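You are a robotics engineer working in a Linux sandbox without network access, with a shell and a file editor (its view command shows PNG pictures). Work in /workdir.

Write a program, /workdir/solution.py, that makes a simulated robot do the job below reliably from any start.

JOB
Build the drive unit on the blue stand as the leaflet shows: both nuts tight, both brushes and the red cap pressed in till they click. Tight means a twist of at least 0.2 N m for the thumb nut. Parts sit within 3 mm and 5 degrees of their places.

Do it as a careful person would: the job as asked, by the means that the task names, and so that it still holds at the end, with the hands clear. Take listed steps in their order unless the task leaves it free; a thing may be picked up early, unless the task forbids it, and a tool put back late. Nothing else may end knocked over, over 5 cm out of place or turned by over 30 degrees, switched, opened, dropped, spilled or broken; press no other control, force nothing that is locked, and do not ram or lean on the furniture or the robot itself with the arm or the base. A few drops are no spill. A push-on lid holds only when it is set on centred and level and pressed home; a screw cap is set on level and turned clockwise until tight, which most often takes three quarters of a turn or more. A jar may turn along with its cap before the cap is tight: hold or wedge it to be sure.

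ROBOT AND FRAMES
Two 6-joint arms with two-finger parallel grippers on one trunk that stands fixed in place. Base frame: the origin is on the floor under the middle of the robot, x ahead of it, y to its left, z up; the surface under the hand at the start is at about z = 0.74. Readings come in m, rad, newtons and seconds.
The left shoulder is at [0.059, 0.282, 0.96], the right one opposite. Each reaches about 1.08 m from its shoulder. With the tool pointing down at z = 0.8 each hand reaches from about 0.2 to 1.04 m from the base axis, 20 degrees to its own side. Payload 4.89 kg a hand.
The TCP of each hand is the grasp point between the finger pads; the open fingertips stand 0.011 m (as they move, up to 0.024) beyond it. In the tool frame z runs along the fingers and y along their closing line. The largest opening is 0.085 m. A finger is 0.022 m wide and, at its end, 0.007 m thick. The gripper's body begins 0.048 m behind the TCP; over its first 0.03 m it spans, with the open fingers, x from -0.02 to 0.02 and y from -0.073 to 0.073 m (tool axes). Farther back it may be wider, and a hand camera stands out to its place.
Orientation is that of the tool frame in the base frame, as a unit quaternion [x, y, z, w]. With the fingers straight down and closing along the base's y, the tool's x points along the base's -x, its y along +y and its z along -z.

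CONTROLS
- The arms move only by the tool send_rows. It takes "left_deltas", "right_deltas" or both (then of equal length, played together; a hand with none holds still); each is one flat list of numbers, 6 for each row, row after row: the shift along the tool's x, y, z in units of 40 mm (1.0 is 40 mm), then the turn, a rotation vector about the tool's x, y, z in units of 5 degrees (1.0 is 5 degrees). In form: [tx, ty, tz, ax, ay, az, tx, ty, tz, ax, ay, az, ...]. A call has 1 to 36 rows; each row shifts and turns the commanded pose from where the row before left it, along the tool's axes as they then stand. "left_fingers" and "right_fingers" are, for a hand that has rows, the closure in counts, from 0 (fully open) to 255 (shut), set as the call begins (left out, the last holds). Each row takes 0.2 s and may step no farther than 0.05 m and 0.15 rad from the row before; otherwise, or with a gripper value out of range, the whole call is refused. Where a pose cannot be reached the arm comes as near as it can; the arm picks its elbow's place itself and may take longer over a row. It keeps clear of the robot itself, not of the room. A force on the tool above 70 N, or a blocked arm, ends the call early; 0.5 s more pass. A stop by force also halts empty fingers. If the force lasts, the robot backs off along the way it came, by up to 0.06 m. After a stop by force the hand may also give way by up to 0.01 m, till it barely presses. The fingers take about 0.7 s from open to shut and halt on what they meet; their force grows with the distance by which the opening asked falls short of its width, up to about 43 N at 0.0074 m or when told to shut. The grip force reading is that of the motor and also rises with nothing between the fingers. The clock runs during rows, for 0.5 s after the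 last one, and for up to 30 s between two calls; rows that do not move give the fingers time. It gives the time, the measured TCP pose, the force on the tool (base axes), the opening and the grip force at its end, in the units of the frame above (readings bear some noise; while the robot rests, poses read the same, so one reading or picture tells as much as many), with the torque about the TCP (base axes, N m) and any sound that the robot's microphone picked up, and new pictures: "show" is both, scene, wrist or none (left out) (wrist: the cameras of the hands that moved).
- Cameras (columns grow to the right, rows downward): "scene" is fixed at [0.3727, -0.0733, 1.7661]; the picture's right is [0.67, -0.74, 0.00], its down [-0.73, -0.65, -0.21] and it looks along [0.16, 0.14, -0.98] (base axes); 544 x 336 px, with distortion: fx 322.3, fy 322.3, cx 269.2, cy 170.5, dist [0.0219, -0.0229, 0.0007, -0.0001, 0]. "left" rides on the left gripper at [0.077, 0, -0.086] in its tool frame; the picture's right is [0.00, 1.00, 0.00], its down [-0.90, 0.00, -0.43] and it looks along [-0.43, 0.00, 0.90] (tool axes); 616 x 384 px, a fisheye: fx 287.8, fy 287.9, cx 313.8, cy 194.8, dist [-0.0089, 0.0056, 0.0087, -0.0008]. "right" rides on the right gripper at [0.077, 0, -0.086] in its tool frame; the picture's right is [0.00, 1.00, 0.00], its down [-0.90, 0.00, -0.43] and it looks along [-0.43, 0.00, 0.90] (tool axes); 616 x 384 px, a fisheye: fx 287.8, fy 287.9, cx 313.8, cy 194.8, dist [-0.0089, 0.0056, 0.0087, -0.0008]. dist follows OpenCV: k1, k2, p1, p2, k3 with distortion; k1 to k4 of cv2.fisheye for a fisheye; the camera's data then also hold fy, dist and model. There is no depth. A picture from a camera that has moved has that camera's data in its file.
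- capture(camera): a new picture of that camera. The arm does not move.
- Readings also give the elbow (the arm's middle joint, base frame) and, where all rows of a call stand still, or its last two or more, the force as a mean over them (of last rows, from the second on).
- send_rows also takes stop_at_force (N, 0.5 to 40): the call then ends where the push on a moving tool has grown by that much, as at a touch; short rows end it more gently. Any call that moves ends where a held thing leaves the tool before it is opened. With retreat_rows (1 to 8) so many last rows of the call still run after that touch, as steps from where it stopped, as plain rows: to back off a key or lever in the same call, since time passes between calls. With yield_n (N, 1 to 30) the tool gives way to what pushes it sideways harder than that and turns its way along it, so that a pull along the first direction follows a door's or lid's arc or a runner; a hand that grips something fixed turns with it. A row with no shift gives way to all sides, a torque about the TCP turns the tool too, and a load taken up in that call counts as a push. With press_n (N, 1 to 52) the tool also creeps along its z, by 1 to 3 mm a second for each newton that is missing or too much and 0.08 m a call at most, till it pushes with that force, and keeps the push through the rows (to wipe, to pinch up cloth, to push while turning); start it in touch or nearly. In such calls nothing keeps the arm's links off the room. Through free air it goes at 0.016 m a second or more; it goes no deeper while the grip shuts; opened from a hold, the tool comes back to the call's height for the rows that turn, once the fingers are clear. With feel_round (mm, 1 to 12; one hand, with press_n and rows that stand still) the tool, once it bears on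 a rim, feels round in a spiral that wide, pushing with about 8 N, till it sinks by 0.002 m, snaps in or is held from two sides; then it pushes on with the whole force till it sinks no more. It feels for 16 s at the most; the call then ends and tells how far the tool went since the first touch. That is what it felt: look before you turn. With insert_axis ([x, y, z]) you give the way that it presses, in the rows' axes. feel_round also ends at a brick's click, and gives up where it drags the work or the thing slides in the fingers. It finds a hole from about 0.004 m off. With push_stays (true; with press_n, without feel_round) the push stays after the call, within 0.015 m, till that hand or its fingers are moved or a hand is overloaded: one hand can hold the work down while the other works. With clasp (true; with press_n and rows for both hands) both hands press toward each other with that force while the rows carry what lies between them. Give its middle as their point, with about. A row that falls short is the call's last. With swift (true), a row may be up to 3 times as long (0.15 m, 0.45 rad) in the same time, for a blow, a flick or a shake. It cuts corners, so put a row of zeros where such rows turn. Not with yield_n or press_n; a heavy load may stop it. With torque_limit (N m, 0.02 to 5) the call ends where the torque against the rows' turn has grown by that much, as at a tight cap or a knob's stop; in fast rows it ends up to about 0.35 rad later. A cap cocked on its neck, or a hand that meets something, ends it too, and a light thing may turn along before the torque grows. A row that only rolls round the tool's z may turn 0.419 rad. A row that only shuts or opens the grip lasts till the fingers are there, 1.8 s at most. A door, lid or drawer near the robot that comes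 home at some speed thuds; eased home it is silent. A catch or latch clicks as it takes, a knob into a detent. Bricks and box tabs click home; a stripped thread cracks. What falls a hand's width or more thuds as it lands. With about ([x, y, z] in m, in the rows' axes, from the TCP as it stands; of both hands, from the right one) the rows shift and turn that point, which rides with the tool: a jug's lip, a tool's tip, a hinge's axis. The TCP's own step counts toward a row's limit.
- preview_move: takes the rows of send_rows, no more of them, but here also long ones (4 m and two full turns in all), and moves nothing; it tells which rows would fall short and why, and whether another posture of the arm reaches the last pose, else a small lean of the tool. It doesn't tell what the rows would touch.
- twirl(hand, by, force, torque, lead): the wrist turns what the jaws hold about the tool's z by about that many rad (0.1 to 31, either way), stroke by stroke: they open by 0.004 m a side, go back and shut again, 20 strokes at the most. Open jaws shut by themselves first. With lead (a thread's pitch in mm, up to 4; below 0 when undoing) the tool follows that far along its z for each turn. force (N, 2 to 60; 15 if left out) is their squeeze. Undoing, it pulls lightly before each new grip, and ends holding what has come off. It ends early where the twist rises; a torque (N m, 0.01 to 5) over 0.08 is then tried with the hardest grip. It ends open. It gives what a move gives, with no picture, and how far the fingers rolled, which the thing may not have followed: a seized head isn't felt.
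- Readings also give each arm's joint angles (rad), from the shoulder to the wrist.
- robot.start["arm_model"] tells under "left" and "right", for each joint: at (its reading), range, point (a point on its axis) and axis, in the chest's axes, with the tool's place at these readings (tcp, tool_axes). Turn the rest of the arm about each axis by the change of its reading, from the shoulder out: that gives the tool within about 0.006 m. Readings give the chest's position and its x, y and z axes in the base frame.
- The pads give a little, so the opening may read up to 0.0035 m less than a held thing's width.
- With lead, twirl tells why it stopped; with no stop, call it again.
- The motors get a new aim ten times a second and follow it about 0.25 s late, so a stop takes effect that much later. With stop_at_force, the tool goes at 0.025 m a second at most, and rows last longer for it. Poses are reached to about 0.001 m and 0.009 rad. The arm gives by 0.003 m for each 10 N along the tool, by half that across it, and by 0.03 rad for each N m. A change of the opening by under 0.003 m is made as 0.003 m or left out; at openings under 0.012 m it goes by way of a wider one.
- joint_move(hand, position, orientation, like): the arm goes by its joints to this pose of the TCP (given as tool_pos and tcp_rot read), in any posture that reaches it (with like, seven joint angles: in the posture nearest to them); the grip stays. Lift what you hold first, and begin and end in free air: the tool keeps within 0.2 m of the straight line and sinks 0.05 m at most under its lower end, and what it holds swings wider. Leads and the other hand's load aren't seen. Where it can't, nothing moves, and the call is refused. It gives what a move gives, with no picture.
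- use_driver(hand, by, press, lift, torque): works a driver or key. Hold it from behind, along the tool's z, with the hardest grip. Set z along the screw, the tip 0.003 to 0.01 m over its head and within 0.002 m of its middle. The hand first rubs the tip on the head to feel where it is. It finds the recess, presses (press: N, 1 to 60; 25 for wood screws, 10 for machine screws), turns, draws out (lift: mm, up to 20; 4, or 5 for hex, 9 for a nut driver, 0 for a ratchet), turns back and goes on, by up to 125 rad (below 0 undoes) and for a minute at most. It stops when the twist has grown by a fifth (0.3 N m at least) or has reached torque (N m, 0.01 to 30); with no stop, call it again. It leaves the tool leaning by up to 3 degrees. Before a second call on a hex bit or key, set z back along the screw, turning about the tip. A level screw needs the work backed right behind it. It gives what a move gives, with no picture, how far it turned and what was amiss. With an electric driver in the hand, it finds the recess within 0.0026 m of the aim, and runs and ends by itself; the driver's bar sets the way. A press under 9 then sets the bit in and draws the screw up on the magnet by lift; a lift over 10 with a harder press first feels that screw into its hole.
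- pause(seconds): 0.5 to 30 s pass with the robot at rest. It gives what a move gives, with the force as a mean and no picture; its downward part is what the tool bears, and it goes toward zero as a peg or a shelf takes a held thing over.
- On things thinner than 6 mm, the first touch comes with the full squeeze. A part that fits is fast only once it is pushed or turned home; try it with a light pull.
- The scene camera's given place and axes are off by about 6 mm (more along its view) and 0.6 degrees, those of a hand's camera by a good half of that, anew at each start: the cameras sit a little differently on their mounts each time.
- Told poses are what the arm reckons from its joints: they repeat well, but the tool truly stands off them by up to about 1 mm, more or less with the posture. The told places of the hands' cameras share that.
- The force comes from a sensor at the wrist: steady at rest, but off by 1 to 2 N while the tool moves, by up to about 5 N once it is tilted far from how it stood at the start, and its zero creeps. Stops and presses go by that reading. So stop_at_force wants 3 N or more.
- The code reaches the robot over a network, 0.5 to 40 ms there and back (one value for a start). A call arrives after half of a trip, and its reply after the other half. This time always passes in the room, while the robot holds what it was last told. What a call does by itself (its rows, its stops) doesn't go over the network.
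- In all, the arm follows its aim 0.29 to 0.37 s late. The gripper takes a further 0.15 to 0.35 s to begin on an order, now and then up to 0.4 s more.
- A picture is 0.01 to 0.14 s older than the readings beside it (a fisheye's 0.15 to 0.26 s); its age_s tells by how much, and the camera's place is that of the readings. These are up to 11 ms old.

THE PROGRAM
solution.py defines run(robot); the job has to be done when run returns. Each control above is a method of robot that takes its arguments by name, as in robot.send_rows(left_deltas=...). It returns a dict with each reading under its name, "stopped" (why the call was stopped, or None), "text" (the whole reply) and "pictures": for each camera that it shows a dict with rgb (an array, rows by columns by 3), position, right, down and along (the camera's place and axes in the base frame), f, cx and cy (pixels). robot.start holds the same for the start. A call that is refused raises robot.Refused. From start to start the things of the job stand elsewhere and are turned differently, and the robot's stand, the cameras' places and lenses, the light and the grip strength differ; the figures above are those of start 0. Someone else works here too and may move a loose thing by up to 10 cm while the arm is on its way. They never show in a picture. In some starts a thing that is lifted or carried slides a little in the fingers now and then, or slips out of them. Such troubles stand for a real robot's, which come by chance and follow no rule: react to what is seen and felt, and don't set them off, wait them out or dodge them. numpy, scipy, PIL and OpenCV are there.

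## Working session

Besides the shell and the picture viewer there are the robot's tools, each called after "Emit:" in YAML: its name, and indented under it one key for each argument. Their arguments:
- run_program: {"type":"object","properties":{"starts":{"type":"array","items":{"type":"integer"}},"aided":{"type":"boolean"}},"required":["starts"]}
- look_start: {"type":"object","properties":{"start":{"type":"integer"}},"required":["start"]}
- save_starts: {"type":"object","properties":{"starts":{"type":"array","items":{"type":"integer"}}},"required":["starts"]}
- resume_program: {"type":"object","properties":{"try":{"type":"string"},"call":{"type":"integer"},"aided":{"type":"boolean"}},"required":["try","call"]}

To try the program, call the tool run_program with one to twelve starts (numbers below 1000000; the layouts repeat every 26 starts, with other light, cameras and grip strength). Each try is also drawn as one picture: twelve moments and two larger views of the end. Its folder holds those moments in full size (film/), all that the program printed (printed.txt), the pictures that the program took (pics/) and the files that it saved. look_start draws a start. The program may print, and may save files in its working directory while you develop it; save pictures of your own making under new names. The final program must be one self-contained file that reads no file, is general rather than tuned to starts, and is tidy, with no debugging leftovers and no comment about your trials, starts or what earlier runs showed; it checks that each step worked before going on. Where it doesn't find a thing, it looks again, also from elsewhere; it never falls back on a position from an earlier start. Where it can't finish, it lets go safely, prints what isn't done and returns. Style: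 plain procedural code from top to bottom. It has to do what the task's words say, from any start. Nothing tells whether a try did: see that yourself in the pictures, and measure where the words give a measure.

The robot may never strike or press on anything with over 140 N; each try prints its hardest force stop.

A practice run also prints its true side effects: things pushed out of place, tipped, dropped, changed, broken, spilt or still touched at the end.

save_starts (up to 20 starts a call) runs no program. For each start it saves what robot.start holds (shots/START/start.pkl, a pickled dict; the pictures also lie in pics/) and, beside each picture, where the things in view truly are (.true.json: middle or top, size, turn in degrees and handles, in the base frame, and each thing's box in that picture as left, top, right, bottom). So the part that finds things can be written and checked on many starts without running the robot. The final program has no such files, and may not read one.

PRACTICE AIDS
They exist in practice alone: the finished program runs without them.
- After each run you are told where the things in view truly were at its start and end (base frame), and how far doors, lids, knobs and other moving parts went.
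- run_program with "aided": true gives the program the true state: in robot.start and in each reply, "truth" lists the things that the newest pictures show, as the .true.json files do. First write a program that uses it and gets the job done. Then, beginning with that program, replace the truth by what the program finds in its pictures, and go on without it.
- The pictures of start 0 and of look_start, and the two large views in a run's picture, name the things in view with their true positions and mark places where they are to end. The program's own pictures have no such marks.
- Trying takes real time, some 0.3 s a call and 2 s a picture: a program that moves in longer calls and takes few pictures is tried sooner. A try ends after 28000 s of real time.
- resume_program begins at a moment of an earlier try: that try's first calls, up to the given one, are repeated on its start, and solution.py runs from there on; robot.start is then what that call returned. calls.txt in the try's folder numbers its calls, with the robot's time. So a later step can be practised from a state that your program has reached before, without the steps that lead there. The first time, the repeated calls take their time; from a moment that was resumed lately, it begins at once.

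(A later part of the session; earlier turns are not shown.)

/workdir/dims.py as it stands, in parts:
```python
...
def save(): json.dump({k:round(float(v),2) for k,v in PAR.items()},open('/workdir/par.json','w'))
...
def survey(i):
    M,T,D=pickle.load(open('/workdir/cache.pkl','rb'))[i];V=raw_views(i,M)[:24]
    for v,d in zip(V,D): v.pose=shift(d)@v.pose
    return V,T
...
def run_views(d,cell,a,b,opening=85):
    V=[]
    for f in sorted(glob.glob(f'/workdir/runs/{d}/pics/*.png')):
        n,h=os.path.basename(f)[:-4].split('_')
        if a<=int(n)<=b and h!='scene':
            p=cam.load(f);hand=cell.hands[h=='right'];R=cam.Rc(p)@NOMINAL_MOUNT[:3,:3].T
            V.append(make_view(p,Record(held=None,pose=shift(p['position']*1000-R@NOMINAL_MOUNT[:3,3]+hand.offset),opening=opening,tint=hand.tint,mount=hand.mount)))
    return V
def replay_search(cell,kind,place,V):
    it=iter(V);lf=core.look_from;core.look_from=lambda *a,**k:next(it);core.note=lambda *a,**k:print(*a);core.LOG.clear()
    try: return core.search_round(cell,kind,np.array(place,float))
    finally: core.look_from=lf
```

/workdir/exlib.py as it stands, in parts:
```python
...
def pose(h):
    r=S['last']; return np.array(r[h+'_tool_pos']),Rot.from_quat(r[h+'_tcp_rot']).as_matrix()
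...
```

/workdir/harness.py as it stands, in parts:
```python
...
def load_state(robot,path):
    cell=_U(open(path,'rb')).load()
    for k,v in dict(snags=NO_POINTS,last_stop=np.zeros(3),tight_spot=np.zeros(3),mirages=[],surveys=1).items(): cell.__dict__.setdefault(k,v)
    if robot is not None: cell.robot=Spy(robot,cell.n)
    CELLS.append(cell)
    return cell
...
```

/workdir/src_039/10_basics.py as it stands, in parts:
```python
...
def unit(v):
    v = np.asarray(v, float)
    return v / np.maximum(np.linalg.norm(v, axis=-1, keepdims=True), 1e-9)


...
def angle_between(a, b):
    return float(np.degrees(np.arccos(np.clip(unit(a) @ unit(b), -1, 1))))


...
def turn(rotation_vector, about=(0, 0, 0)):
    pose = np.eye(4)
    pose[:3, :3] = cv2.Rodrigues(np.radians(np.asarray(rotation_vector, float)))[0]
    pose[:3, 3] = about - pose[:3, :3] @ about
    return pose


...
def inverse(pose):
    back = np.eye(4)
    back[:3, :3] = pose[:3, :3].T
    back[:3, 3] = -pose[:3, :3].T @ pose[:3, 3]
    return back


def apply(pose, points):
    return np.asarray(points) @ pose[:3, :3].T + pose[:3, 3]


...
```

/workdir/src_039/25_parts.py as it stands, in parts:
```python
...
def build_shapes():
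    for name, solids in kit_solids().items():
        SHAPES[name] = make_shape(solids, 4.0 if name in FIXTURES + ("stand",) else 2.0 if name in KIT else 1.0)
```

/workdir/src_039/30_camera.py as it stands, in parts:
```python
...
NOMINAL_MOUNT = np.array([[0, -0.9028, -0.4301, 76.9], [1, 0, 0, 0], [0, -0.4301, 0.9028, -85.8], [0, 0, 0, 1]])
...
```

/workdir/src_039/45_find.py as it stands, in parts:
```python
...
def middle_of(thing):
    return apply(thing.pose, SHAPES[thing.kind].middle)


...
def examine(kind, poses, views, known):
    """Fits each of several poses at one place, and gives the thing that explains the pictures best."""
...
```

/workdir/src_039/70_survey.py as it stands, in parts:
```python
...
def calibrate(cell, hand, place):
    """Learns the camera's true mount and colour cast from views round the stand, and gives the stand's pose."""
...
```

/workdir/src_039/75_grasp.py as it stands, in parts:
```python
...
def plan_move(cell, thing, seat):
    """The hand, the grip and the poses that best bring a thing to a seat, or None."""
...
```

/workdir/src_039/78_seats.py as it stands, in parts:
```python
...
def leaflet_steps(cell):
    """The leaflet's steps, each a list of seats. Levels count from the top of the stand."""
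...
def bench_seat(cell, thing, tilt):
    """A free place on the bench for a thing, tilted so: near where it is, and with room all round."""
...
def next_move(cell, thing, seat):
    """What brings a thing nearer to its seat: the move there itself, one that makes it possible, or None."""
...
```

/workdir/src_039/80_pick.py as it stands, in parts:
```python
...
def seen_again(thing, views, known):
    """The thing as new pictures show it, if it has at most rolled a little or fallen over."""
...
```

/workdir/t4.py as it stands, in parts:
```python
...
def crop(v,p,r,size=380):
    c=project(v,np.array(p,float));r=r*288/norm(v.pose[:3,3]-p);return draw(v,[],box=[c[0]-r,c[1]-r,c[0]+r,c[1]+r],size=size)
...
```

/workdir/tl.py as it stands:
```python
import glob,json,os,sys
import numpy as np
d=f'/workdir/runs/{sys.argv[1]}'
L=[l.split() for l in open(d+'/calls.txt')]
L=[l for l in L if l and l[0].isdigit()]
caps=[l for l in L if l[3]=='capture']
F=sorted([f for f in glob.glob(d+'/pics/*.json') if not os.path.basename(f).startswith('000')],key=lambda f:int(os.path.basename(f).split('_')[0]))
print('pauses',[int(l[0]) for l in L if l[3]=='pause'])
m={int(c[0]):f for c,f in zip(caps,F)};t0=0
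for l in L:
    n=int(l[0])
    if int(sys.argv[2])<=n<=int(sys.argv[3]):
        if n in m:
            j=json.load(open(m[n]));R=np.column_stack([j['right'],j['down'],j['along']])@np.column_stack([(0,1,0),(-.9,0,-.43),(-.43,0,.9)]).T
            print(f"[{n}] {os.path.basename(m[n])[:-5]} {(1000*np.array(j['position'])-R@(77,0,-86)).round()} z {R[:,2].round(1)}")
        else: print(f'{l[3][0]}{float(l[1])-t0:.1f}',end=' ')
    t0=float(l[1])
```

View /workdir/runs/040_start153/film.png

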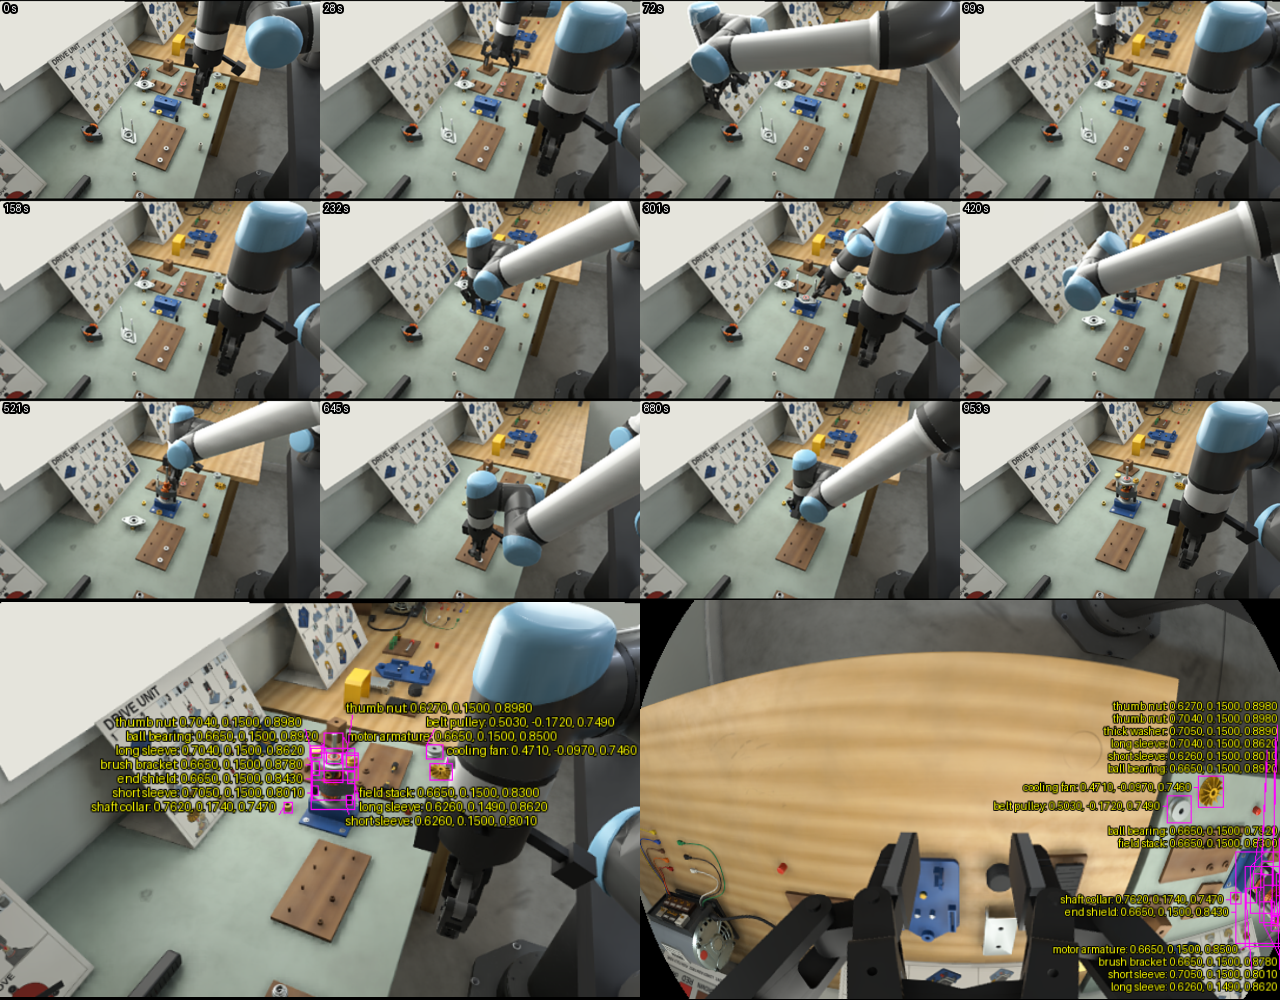

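```bash
cd /workdir && python3 tl.py 040_start147 268 352; python3 -c "
from PIL import Image
import glob
n=[457,478,482,486,493,500,502,504]
W=Image.new('RGB',(616*3,384*4))
for i,k in enumerate(n):
    W.paste(Image.open(f'runs/040_start153/pics/{k}_left.png').crop((154,90 if k not in(478,482) else 20,462,282 if k not in(478,482) else 212)).resize((616,384),Image.BICUBIC),(616*(i%3),384*(i//3)))
L=[l.split() for l in open('runs/040_start147/calls.txt')];caps=[int(l[0]) for l in L if l[-1]=='capture']
F=sorted([f for f in glob.glob('runs/040_start147/pics/*.png') if '/000' not in f],key=lambda f:int(f.split('/')[-1].split('_')[0]))
G=[f for c,f in zip(caps,F) if c>279]
for i,f in enumerate([G[0],G[1],G[3],G[8]],8):
    print(f);W.paste(Image.open(f),(616*(i%3),384*(i//3)))
W.save('/tmp/m.png')
"
```

```text
pauses [187, 279, 350, 453, 506, 609, 662, 765, 818]
s6.3 [269] 308_right [829. -19. 869.] z [ 0. -0. -1.]
s2.5 [271] 310_right [714.  58. 923.] z [ 0. -0. -1.]
s4.8 [273] 312_right [738. -29. 811.] z [ 0.2  0.3 -0.9]
s1.7 s1.8 s1.9 s1.9 s1.9 p1.5 s1.8 s1.5 s5.2 s6.4 [284] 324_left [681. -45. 922.] z [ 0.  0. -1.]
s2.3 [286] 326_left [811. -43. 923.] z [ 0.  0. -1.]
s2.3 [288] 328_left [811.  96. 923.] z [ 0.  0. -1.]
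s2.3 [290] 330_left [680.  96. 941.] z [-0.  0. -1.]
s5.5 s1.3 s4.1 [294] 335_left [610. -46. 923.] z [-0.  0. -1.]
s2.3 [296] 337_left [739. -46. 923.] z [-0.  0. -1.]
s2.3 [298] 339_left [739.  94. 923.] z [-0.  0. -1.]
s2.7 [300] 341_left [610.  94. 986.] z [-0.  0. -1.]
s12.3 [302] 343_left [436. 537. 938.] z [-0.  0. -1.]
s2.4 [304] 345_left [552. 538. 939.] z [ 0.  0. -1.]
s2.3 [306] 347_left [667. 539. 939.] z [-0.  0. -1.]
s2.4 [308] 349_left [782. 539. 939.] z [-0.  0. -1.]
s2.3 [310] 352_left [783. 403. 938.] z [ 0.  0. -1.]
s2.3 [312] 354_left [668. 403. 938.] z [-0.  0. -1.]
s2.3 [314] 356_left [553. 403. 939.] z [ 0.  0. -1.]
s2.3 [316] 358_left [437. 403. 938.] z [-0.  0. -1.]
s2.3 [318] 360_left [438. 267. 938.] z [-0.  0. -1.]
s2.3 [320] 362_left [553. 268. 938.] z [-0.  0. -1.]
s2.3 [322] 364_left [668. 269. 938.] z [ 0.  0. -1.]
s2.3 [324] 366_left [783. 269. 938.] z [-0.  0. -1.]
s4.4 s6.4 [327] 369_right [759. 113. 940.] z [ 0. -0. -1.]
s2.1 [329] 371_right [667. 133. 942.] z [ 0. -0. -1.]
s2.7 [331] 373_right [552. 132. 942.] z [ 0. -0. -1.]
s2.4 [333] 375_right [437. 133. 939.] z [ 0. -0. -1.]
s2.3 [335] 378_right [437.  -2. 938.] z [ 0. -0. -1.]
s2.4 [337] 380_right [552.  -3. 939.] z [ 0. -0. -1.]
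s2.3 [339] 382_right [667.  -3. 939.] z [ 0. -0. -1.]
s2.3 [341] 384_right [782.  -3. 939.] z [ 0. -0. -1.]
s2.3 [343] 386_right [ 781. -138.  939.] z [ 0. -0. -1.]
s2.3 [345] 388_right [ 667. -137.  939.] z [ 0. -0. -1.]
s2.5 [347] 390_right [ 552. -137.  939.] z [ 0. -0. -1.]
s2.3 [349] 392_right [ 437. -137.  939.] z [ 0. -0. -1.]
p27.8 s1.2 s1.3 runs/040_start147/pics/324_left.png
runs/040_start147/pics/326_left.png
runs/040_start147/pics/330_left.png
runs/040_start147/pics/343_left.png
```

View /tmp/m.png

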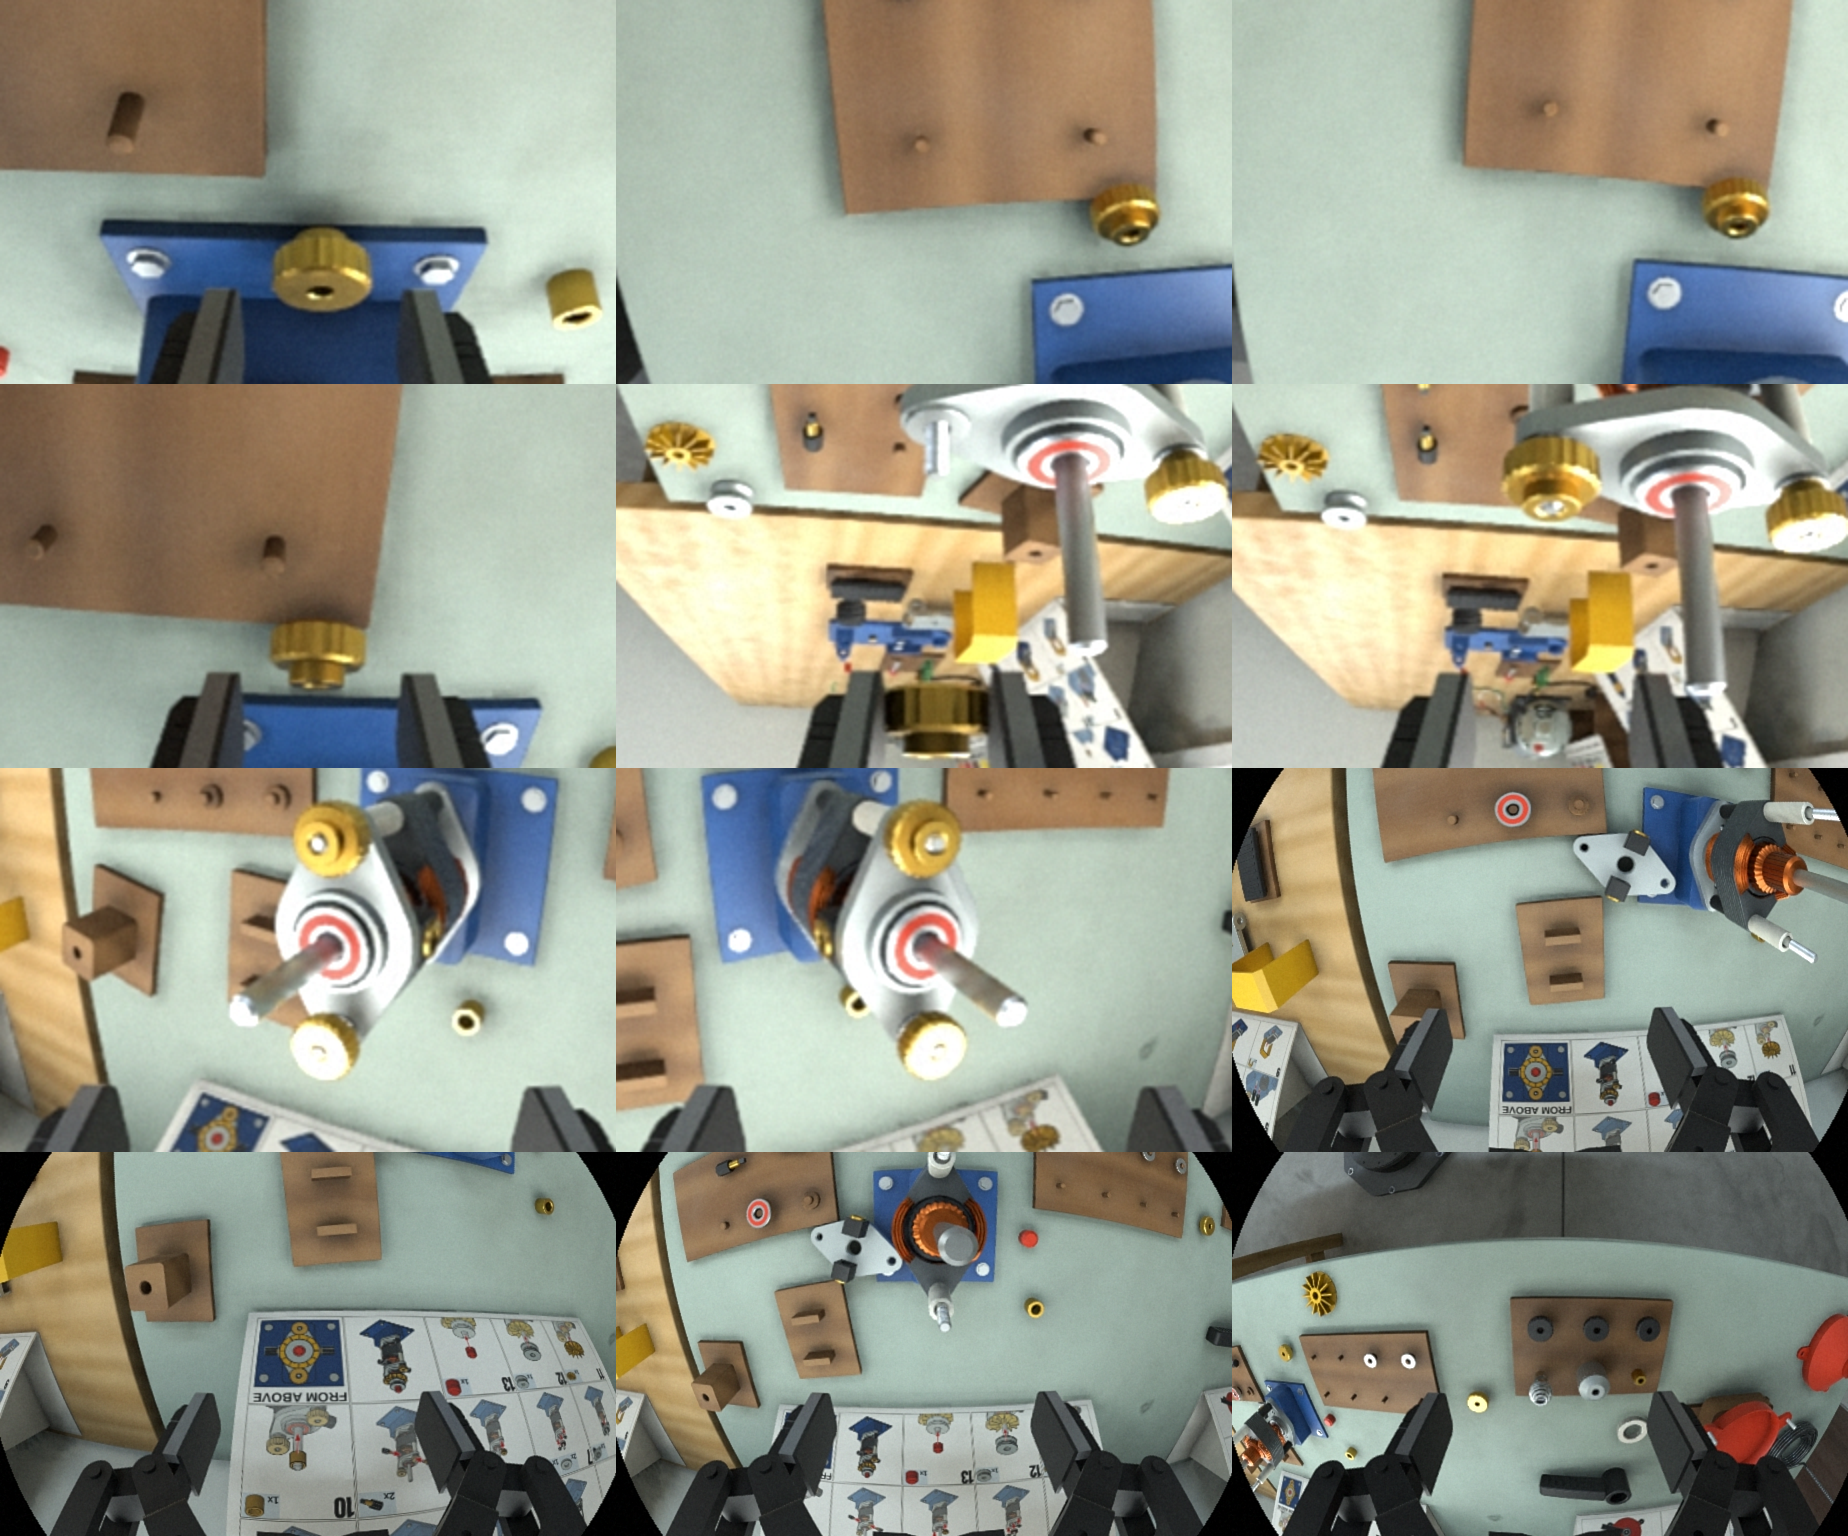

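```bash
cd /workdir && cat > t44.py <<'E'
from dims import *
import sys
build_shapes()
d,L,n=sys.argv[1],sys.argv[2],int(sys.argv[3])
cell=load_state(None,f'cells/{L}.pkl')
core.note=lambda *a,**k:print(*a)
N=sorted(int(os.path.basename(f).split('_')[0]) for f in glob.glob(f'runs/{d}/pics/*.png') if '/000' not in f)
stands=[]
for hand,(a,b) in zip(cell.hands[::-1],((N[1],N[6]),(N[7],N[12]))):
    hand.mount=NOMINAL_MOUNT;hand.offset=np.zeros(3)
    it=iter(run_views(d,cell,a,b));core.look_from=lambda *a,**k:next(it)
    stands.append(core.calibrate(cell,hand,cell.stand.pose[:3,3]))
cell.stand.pose=stands[0].copy();cell.stand.pose[:3,3]=(stands[0][:3,3]+stands[1][:3,3])/2
for hand,s in zip(cell.hands[::-1],stands): hand.offset=cell.stand.pose[:3,3]-s[:3,3]
it=iter(run_views(d,cell,N[13],N[36]));core.look_from=lambda *a,**k:next(it)
cell.surveys=0;core.survey(cell)
cell.steps=leaflet_steps(cell);cell.set_aside=[]
for seat in sum(cell.steps,[])[:n]:
    th=[t for t in cell.things if t.kind==seat.kind and t.state=='loose']
    th=min(th,key=lambda t:middle_of(t)[0] if seat.kind=='nut' else -middle_of(t)[1]);th.pose=seat.poses[0];th.state='fixed';seat.part=th;seat.done=True
for h in cell.hands: h.view=None
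pickle.dump(cell,open(f'cells/{d[-3:]}a.pkl','wb'))
E
cat > t45.py <<'E'
from dims import *
build_shapes();d='040_start153';cell=load_state(None,'cells/153a.pkl');core.note=lambda *a,**k:print(*a)
cell.things.remove([t for t in cell.things if t.kind=='nut' and t.state=='loose'][0])
th=replay_search(cell,'nut',(672,208,780),run_views(d,cell,468,474))[0];known=cell.things[:-1]
tell=lambda tag,s:print(tag,middle_of(s).round(1),s.pose[:3,2].round(2),round(s.score,2))
tell('search',th)
for a,b in((478,480),(482,484),(482,486)):
    V=run_views(d,cell,a,b,35);t=time.time();s=seen_again(th,V,known);tell(f'again {time.time()-t:.1f}s',s)
    for lv in (7.5,10.3):
        for sw in (180,150,210,120,240,90,270):
            ax=unit(np.cross(Z,s.pose[:3,2]));tell(f'   flip {lv} {sw}',examine('nut',[turn(sw*ax,apply(s.pose,lv*Z))@s.pose],V,known))
    th=s
E
cat > t46.py <<'E'
from dims import *
build_shapes();d='040_start147';cell=load_state(None,'cells/147a.pkl');core.note=lambda *a,**k:print(*a)
cell.things.remove([t for t in cell.things if t.kind=='bracket'][0])
th=replay_search(cell,'bracket',(700,25,780),run_views(d,cell,324,330))[0];seat=cell.steps[5][0]
pickle.dump(cell,open('cells/147b.pkl','wb'))
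print(th.pose[:3,2])
for tilt in (0,75,90,180):
    p=plan_move(cell,th,bench_seat(cell,th,tilt));print(tilt,p and (p.hand.name,p.grip.pitch,p.pick_cost,p.target[:3,3].round()))
if p:
    th.pose=p.target;cell.set_aside.append(th)
    for n in range(4):
        p=next_move(cell,th,seat)
        if not p: print('FAIL');break
        print(p.thing.kind,p.hand.name,p.grip.pitch,apply(inverse(p.grip.pose),p.grip.pads).round(1),inverse(p.grip.pose)[:3,1].round(2),'lean',round(angle_between(p.pick[:3,2],-Z)),'->',round(angle_between(p.target[:3,2],Z)),p.target[:3,3].round(),p.seat is seat)
        p.thing.pose=p.target
        if p.seat is seat: break
E
( (python3 t44.py 040_start147 17 8; python3 t46.py) > /tmp/a.txt 2>&1 ) & python3 t44.py 040_start153 23 13; python3 t45.py; wait; cat /tmp/a.txt
```

```text
round collar 0.6770323237524885 [ 0.2 -0.1  0. ]
search nut [(array([647., 236., 751.]), np.float64(0.78), 45)]
search [646.5 235.8 750.8] [-0.05 -0.71  0.7 ] 0.78
again 1.2s [646.6 235.7 749.5] [ 0.05 -0.59  0.8 ] 0.73
   flip 7.5 180 [645.9 234.1 752.9] [ 0.13  0.44 -0.89] 0.65
   flip 7.5 150 [646.3 234.  756.5] [-0. -0. -1.] 0.72
   flip 7.5 210 [646.5 232.9 752.6] [ 0.03  0.82 -0.57] 0.74
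   flip 7.5 120 [646.  235.8 753.8] [ 0.15 -0.43 -0.89] 0.62
   flip 7.5 240 [646.7 232.  752.5] [-0.15  0.99 -0.  ] 0.62
   flip 7.5 90 [646.4 236.2 751.9] [ 0.03 -0.81 -0.59] 0.68
   flip 7.5 270 [647.1 231.2 749.6] [-0.13  0.83  0.54] 0.69
   flip 10.3 180 [646.6 232.4 753.3] [-0.06  0.62 -0.78] 0.81
   flip 10.3 150 [646.5 234.2 753.8] [-0.06  0.04 -1.  ] 0.65
   flip 10.3 210 [646.7 229.7 752.2] [-0.05  0.93 -0.37] 0.56
   flip 10.3 120 [646.2 235.9 754.2] [ 0.11 -0.43 -0.9 ] 0.63
   flip 10.3 240 [646.9 231.3 750.4] [-0.11  0.99  0.11] 0.68
   flip 10.3 90 [646.4 236.2 752.7] [-0.02 -0.79 -0.62] 0.69
   flip 10.3 270 [647.2 231.2 749.8] [-0.13  0.83  0.54] 0.69
again 1.5s [646.6 235.7 749.4] [-0.   -0.62  0.79] 0.74
   flip 7.5 180 [646.3 235.7 748.2] [-0.05  0.52 -0.85] 0.35
   flip 7.5 150 [646.4 233.9 756.5] [-0. -0. -1.] 0.74
   flip 7.5 210 [646.6 234.1 751.4] [ 0.01  0.89 -0.46] 0.62
   flip 7.5 120 [647.  235.5 753.3] [-0.12 -0.37 -0.92] 0.6
   flip 7.5 240 [646.4 232.3 752.5] [-0.01  1.   -0.  ] 0.65
   flip 7.5 90 [646.6 236.3 752.7] [ 0.   -0.76 -0.65] 0.69
   flip 7.5 270 [647.1 231.5 749.9] [-0.12  0.82  0.56] 0.69
   flip 10.3 180 [646.6 232.4 753.5] [-0.04  0.63 -0.78] 0.83
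   flip 10.3 150 [645.8 233.9 753.7] [ 0.11  0.11 -0.99] 0.69
   flip 10.3 210 [646.6 230.6 751.9] [-0.01  0.96 -0.3 ] 0.59
   flip 10.3 120 [647.  235.6 753.8] [-0.11 -0.37 -0.92] 0.6
   flip 10.3 240 [646.4 231.5 752.5] [ 0.03  1.   -0.  ] 0.65
   flip 10.3 90 [646.5 236.3 752.8] [ 0.   -0.76 -0.65] 0.69
   flip 10.3 270 [647.2 231.5 750. ] [-0.15  0.78  0.6 ] 0.69
again 1.9s [646.6 235.8 749.6] [-0.03 -0.64  0.77] 0.7
   flip 7.5 180 [647.1 235.5 749. ] [ 0.13  0.49 -0.86] 0.38
   flip 7.5 150 [645.9 233.9 753.5] [ 0.13  0.13 -0.98] 0.66
   flip 7.5 210 [646.5 234.5 749.7] [ 0.08  0.91 -0.41] 0.5
   flip 7.5 120 [646.3 235.9 753.8] [ 0.09 -0.46 -0.88] 0.58
   flip 7.5 240 [646.1 232.9 750.5] [0.12 0.99 0.07] 0.57
   flip 7.5 90 [646.5 236.4 752.1] [-0.03 -0.78 -0.62] 0.62
   flip 7.5 270 [646.9 231.6 749.8] [-0.08  0.83  0.56] 0.63
   flip 10.3 180 [646.5 232.4 754. ] [ 0.02  0.62 -0.78] 0.82
   flip 10.3 150 [646.1 234.  754. ] [ 0.09  0.1  -0.99] 0.67
   flip 10.3 210 [646.4 230.9 752.3] [ 0.04  0.97 -0.23] 0.58
   flip 10.3 120 [646.5 235.8 754. ] [-0.03 -0.39 -0.92] 0.58
   flip 10.3 240 [646.6 230.7 751.2] [0.01 1.   0.03] 0.62
   flip 10.3 90 [646.4 236.2 752.2] [ 0.11 -0.78 -0.62] 0.63
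   flip 10.3 270 [647.  231.6 750.1] [-0.1   0.82  0.57] 0.63
round cradle 0.9404418274201523 [-5.1 -2.  -0. ]
search bracket [(array([633.,  23., 759.]), np.float64(0.75), 171)]
[-0.01  0.16 -0.99]
0 None
75 None
90 None
180 ('left', 150, np.float64(3.8008460748310915), array([694., 290., 772.]))
bracket left -120 [ 0.   0.  19.6] [0.88 0.47 0.  ] lean 60 -> 75 [679. 290. 783.] False
bracket left -30 [-0.   0.  13.6] [1. 0. 0.] lean 45 -> 0 [614. 100. 862.] True
```

```bash
cd /workdir; ls; ls src; cat ed.py; cat build.sh; cat src/80_pick.py
```

```text
__pycache__
all11.sh
blk.sh
body.py
body36.py
body_parts.py
build.sh
cache.pkl
cam.py
cells
chaos.py
chaos2.py
cols.npy
core.py
core_old.py
dev.py
dims.py
e.py
ed.py
ends.py
ex_reach.py
exlib.py
final.py
final_037.py
final_038.py
final_039.py
full.py
harness.py
mk.sh
par26.sh
pics
rep.sh
runs
s20_78.pkl
shots
solution.py
src
src_029
src_034
src_035
src_036
src_038
src_039
st1.py
start0
strip.py
t1.py
t10.py
t11.py
t12.py
t13.py
t14.py
t15.py
t16.py
t17.py
t18.py
t19.py
t2.py
t20.py
t21.py
t22.py
t23.py
t24.py
t25.py
t26.py
t27.py
t28.py
t29.py
t3.py
t30.py
t31.py
t32.py
t33.py
t34.py
t35.py
t36.py
t37.py
t38.py
t39.py
t4.py
t40.py
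t41.py
t42.py
t43.py
t44.py
t45.py
t46.py
t5.py
t5b.py
t6.py
t7.py
t8.py
t9.py
tl.py
tools_view.py
truth.py
view
vv.py
vv2.py
10_basics.py
20_shapes.py
25_parts.py
30_camera.py
35_colours.py
40_fit.py
45_find.py
60_arms.py
65_clear.py
70_survey.py
75_grasp.py
78_seats.py
80_pick.py
81_push.py
82_held.py
85_fit.py
86_recover.py
87_fasten.py
90_run.py
import re
def sub(f,a,b,n=1):
    f=f if isinstance(f,str) and ('/' in f or f.endswith('.py')) else __import__('glob').glob(f'/workdir/src/{f}_*')[0]
    s=open(f).read();assert a in s,(f,a);open(f,'w').write(s.replace(a,b) if n==0 else s.replace(a,b,n))
def put(f,code):
    "replace (or append) the top-level functions in code"
    f=f if isinstance(f,str) and ('/' in f or f.endswith('.py')) else __import__('glob').glob(f'/workdir/src/{f}_*')[0]
    s=open(f).read()
    for block in re.split(r'\n\n\n(?=def |@)',code.strip()):
        name=re.search(r'def (\w+)\(',block).group(1)
        m=re.search(r'^(@[^\n]*\n)?def '+name+r'\(.*?(?=\n\n\n|\n*\Z)',s,re.S|re.M)
        s=s[:m.start()]+block+s[m.end():] if m else s.rstrip('\n')+'\n\n\n'+block+'\n\n\n'
    open(f,'w').write(s)
def cut(f,name):
    f=__import__('glob').glob(f'/workdir/src/{f}_*')[0];s=open(f).read()
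    m=re.search(r'^(@[^\n]*\n)?def '+name+r'\(.*?(\n\n\n|\Z)',s,re.S|re.M);open(f,'w').write(s[:m.start()]+s[m.end():])
def order(files, layout):
    "layout: {file: (header, [names])}; moves top-level functions between files"
    import glob
    blocks={};heads={}
    for f in files:
        p=glob.glob(f'/workdir/src/{f}_*')[0];parts=re.split(r'\n\n\n+(?=def |@)|(?<=\w)\n\n(?=def )',open(p).read().strip('\n'))
        heads[f]=(p,parts[0])
        for b in parts[1:]: blocks[re.search(r'def (\w+)\(',b).group(1)]=b.strip('\n')
    for f,names in layout.items():
        p,h=heads[f] if f in heads else (f'/workdir/src/{f[0]}','# '+'-'*64+' '+f[1])
        open(p,'w').write(h+('\n\n' if '\n' not in h else '\n\n\n')+'\n\n\n'.join(blocks.pop(n) for n in names.split())+'\n\n\n')
    assert not blocks,blocks.keys()
cat /workdir/src/[0-9]*.py > /workdir/core.py
# ---------------------------------------------------------------- picking up

def straight(start, goal, step):
    count = int(norm(goal[:3, 3] - start[:3, 3]) / step + norm(turn_of(inverse(start) @ goal)) / 4) + 1
    return [between(start, goal, share) for share in np.linspace(0, 1, count + 1)[1:]]


def feel_to(cell, hand, goal, step, force):
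    """Goes straight to a goal unless it touches something on the way. Tells whether it did."""
    return send(cell, hand, straight(hand.aim, goal, step) + [goal], stop_at_force=force)


def seen_again(thing, views, known):
    """The thing as new pictures show it, if it has at most rolled a little or fallen over."""
    shape = SHAPES[thing.kind]
    seen = examine(thing.kind, [thing.pose], views, known)
    if seen.score < 0.8:
        distances = (4, 8.5, 14, 20) if shape.radius > 35 and seen.score < 0.6 else (4, 8.5)
        moves = [distance * heading(way + 4 * distance) for distance in distances for way in range(0, 360, 45)]
        seen = examine(thing.kind, [seen.pose] + [shift(way) @ thing.pose for way in moves], views, known)
    if seen.score < 0.8 and shape.radius < 17:
        poses = [shift(middle_of(seen)) @ way @ shift(-shape.middle)
                 for ways in resting_ways([0, 90, 180], step=30) for way in ways]
        fallen = examine(thing.kind, poses, views, known)
        seen = examine(thing.kind, [seen.pose, shift(middle_of(fallen) - middle_of(thing)) @ thing.pose], views, known)
        if fallen.score > seen.score + 0.04 * (fallen.pose[2, 2] < seen.pose[2, 2]):
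            seen = fallen
    return seen


def near_alike(seen, thing, leeway):
    """Turns what was seen to the most like of its equal poses, and tells whether it then agrees with the thing."""
    seen.pose = max(alike(seen.kind, seen.pose, True), key=lambda pose: np.sum(pose[:3, :3] * thing.pose[:3, :3]))
    if seen.kind not in FLANGED:
        seen.pose = frame(seen.pose[:3, 3], seen.pose[:3, 2], (seen if seen.kind == "fan" else thing).pose[:3, 1])
    moved, turned = norm(middle_of(seen) - middle_of(thing)), norm(turn_of(seen.pose @ inverse(thing.pose)))
    return moved < 2.5 * leeway and turned < 5 * leeway


def neighbours_nudged(cell, plan, views):
    """Notes anew where the things beside the grasp are, if any has been nudged, and tells whether so."""
    nudged = False
    for other in things_near(neighbours(cell, plan.thing), plan.pick[:3, 3], 30):
        known = [thing for thing in cell.things if thing is not other]
        score = likeness(other.kind, other.pose, views, neighbours(cell, other)) if other.state == "loose" else 1
        if score < 0.55:
            seen = seen_again(other, views, known)
            note("neighbour", other.kind, score, seen.score, middle_of(seen) - middle_of(other))
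            if seen.score > max(0.55, score + 0.16):
                other.pose, nudged = seen.pose, True
    return nudged


def look_closely(cell, plan, leeway=1.0):
    """Looks at the thing from above and from just before the grasp. Tells whether the plan still holds."""
    hand, thing = plan.hand, plan.thing
    known = [other for other in cell.things if other is not thing]
    over = viewpoint(middle_of(thing), 180, yaw_and_lean(plan.pick)[0])
    views = [look_from(cell, hand, over @ shift(70 * side * Y), plan.grip.width + GAP) for side in BOTH]
    seen = seen_again(thing, views, known)
    if seen.score > 0.45 and near_alike(seen, thing, leeway) and not neighbours_nudged(cell, plan, views):
        travel(cell, hand, plan.pick @ shift(-28 * Z))
        views.append(look(cell, hand))
        seen = examine(thing.kind, [seen.pose], views, known)
    last = likeness(thing.kind, seen.pose, views[-1:], neighbours(cell, thing))
    note("closely", middle_of(seen) - middle_of(thing), seen.score, last, keep=(thing.kind, views[-1], seen.pose))
    if seen.score < 0.5 or last < 0.3:
        cell.things.remove(thing)
        cell.mirages.append(middle_of(thing))
        search_round(cell, thing.kind, middle_of(thing))
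        return False
    holds = near_alike(seen, thing, leeway) and len(views) > 2
    plan.pick = seen.pose @ inverse(thing.pose) @ plan.pick
    thing.pose, thing.score = seen.pose, seen.score
    return holds


def snagged(cell, plan):
    """Where the fingers are stopped a second time, something is taken to lie under their tips."""
    hand = plan.hand
    tips = [(x, side * (hand.opening / 2 + 3), tip_reach(hand.opening)) for x in (-8, 0, 8) for side in BOTH]
    if norm(cell.last_stop - hand.pose[:3, 3]) < 20:
        cell.snags = np.vstack([cell.snags, apply(hand.pose, tips)])
    cell.last_stop = hand.pose[:3, 3]
    send(cell, hand, straight(hand.aim, plan.pick @ shift(-22 * Z), 8))
    return Setback(f"the fingers met something on their way to the {plan.thing.kind}")


def centred(grip, pads):
    """A grip as it is once the pads have closed on the part and squared it."""
    axis = grip[:3, 2]
    return shift(-pads[1] * Y) @ turn(swing_to(axis, axis * (1, 0, 1)), pads) @ grip


def way_up(cell, plan):
    """The first step of a lift: a little up, and far enough outward to go on up without catching the unit."""
    hand, middle = plan.hand, cell.stand.pose[:3, 3]
    ground = relief(np.vstack([skin_of(thing) for thing in unit_so_far(cell)]), middle)
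    body = np.vstack([swept_hand(plan.grip.width, plan.grip.width), apply(hand.grip, SHAPES[plan.thing.kind].skin)])
    outward = unit((middle_of(plan.thing) - middle) * (1, 1, 0))
    tools = [shift(25 * Z + distance * outward) @ hand.aim for distance in range(0, 45, 3)]
    return drawn_in(hand, min(tools, key=lambda tool: lifts_needed(ground, body, tool)[-1]))


def pick_up(cell, plan):
    hand, thing, grip, cell.plan = plan.hand, plan.thing, plan.grip, plan
    settle(cell, hand, plan.pick @ shift(-22 * Z), back=-plan.pick[:3, 2])
    if feel_to(cell, hand, plan.pick, 5, 6) and norm(hand.pose[:3, 3] - plan.pick[:3, 3]) > 2:
        raise snagged(cell, plan)
    if grip.grazing:
        feel_to(cell, hand, shift(-3.5 * Z) @ plan.pick, 1, 3.5)
    set_fingers(cell, hand, 0)
    note("grasp", hand=hand)
    if abs(hand.opening - grip.width) > 2.5:
        set_fingers(cell, hand, max(hand.opening, grip.width) + GAP)
        raise Setback(f"the fingers missed the {thing.kind}")
    miss, cell.snags = inverse(hand.pose) @ plan.pick, NO_POINTS
    hand.held, hand.grip, thing.state = thing, centred(miss @ grip.pose, apply(miss, grip.pads)), "held"
    lifted = way_up(cell, plan)
    move(cell, hand, lifted, drawn_in(hand, shift((105 if grip.droop else 0) * Z) @ lifted), step=10)
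    if grip.droop:
        hand.grip = seen_grip(cell, plan, [look(cell, hand)])[0]
```

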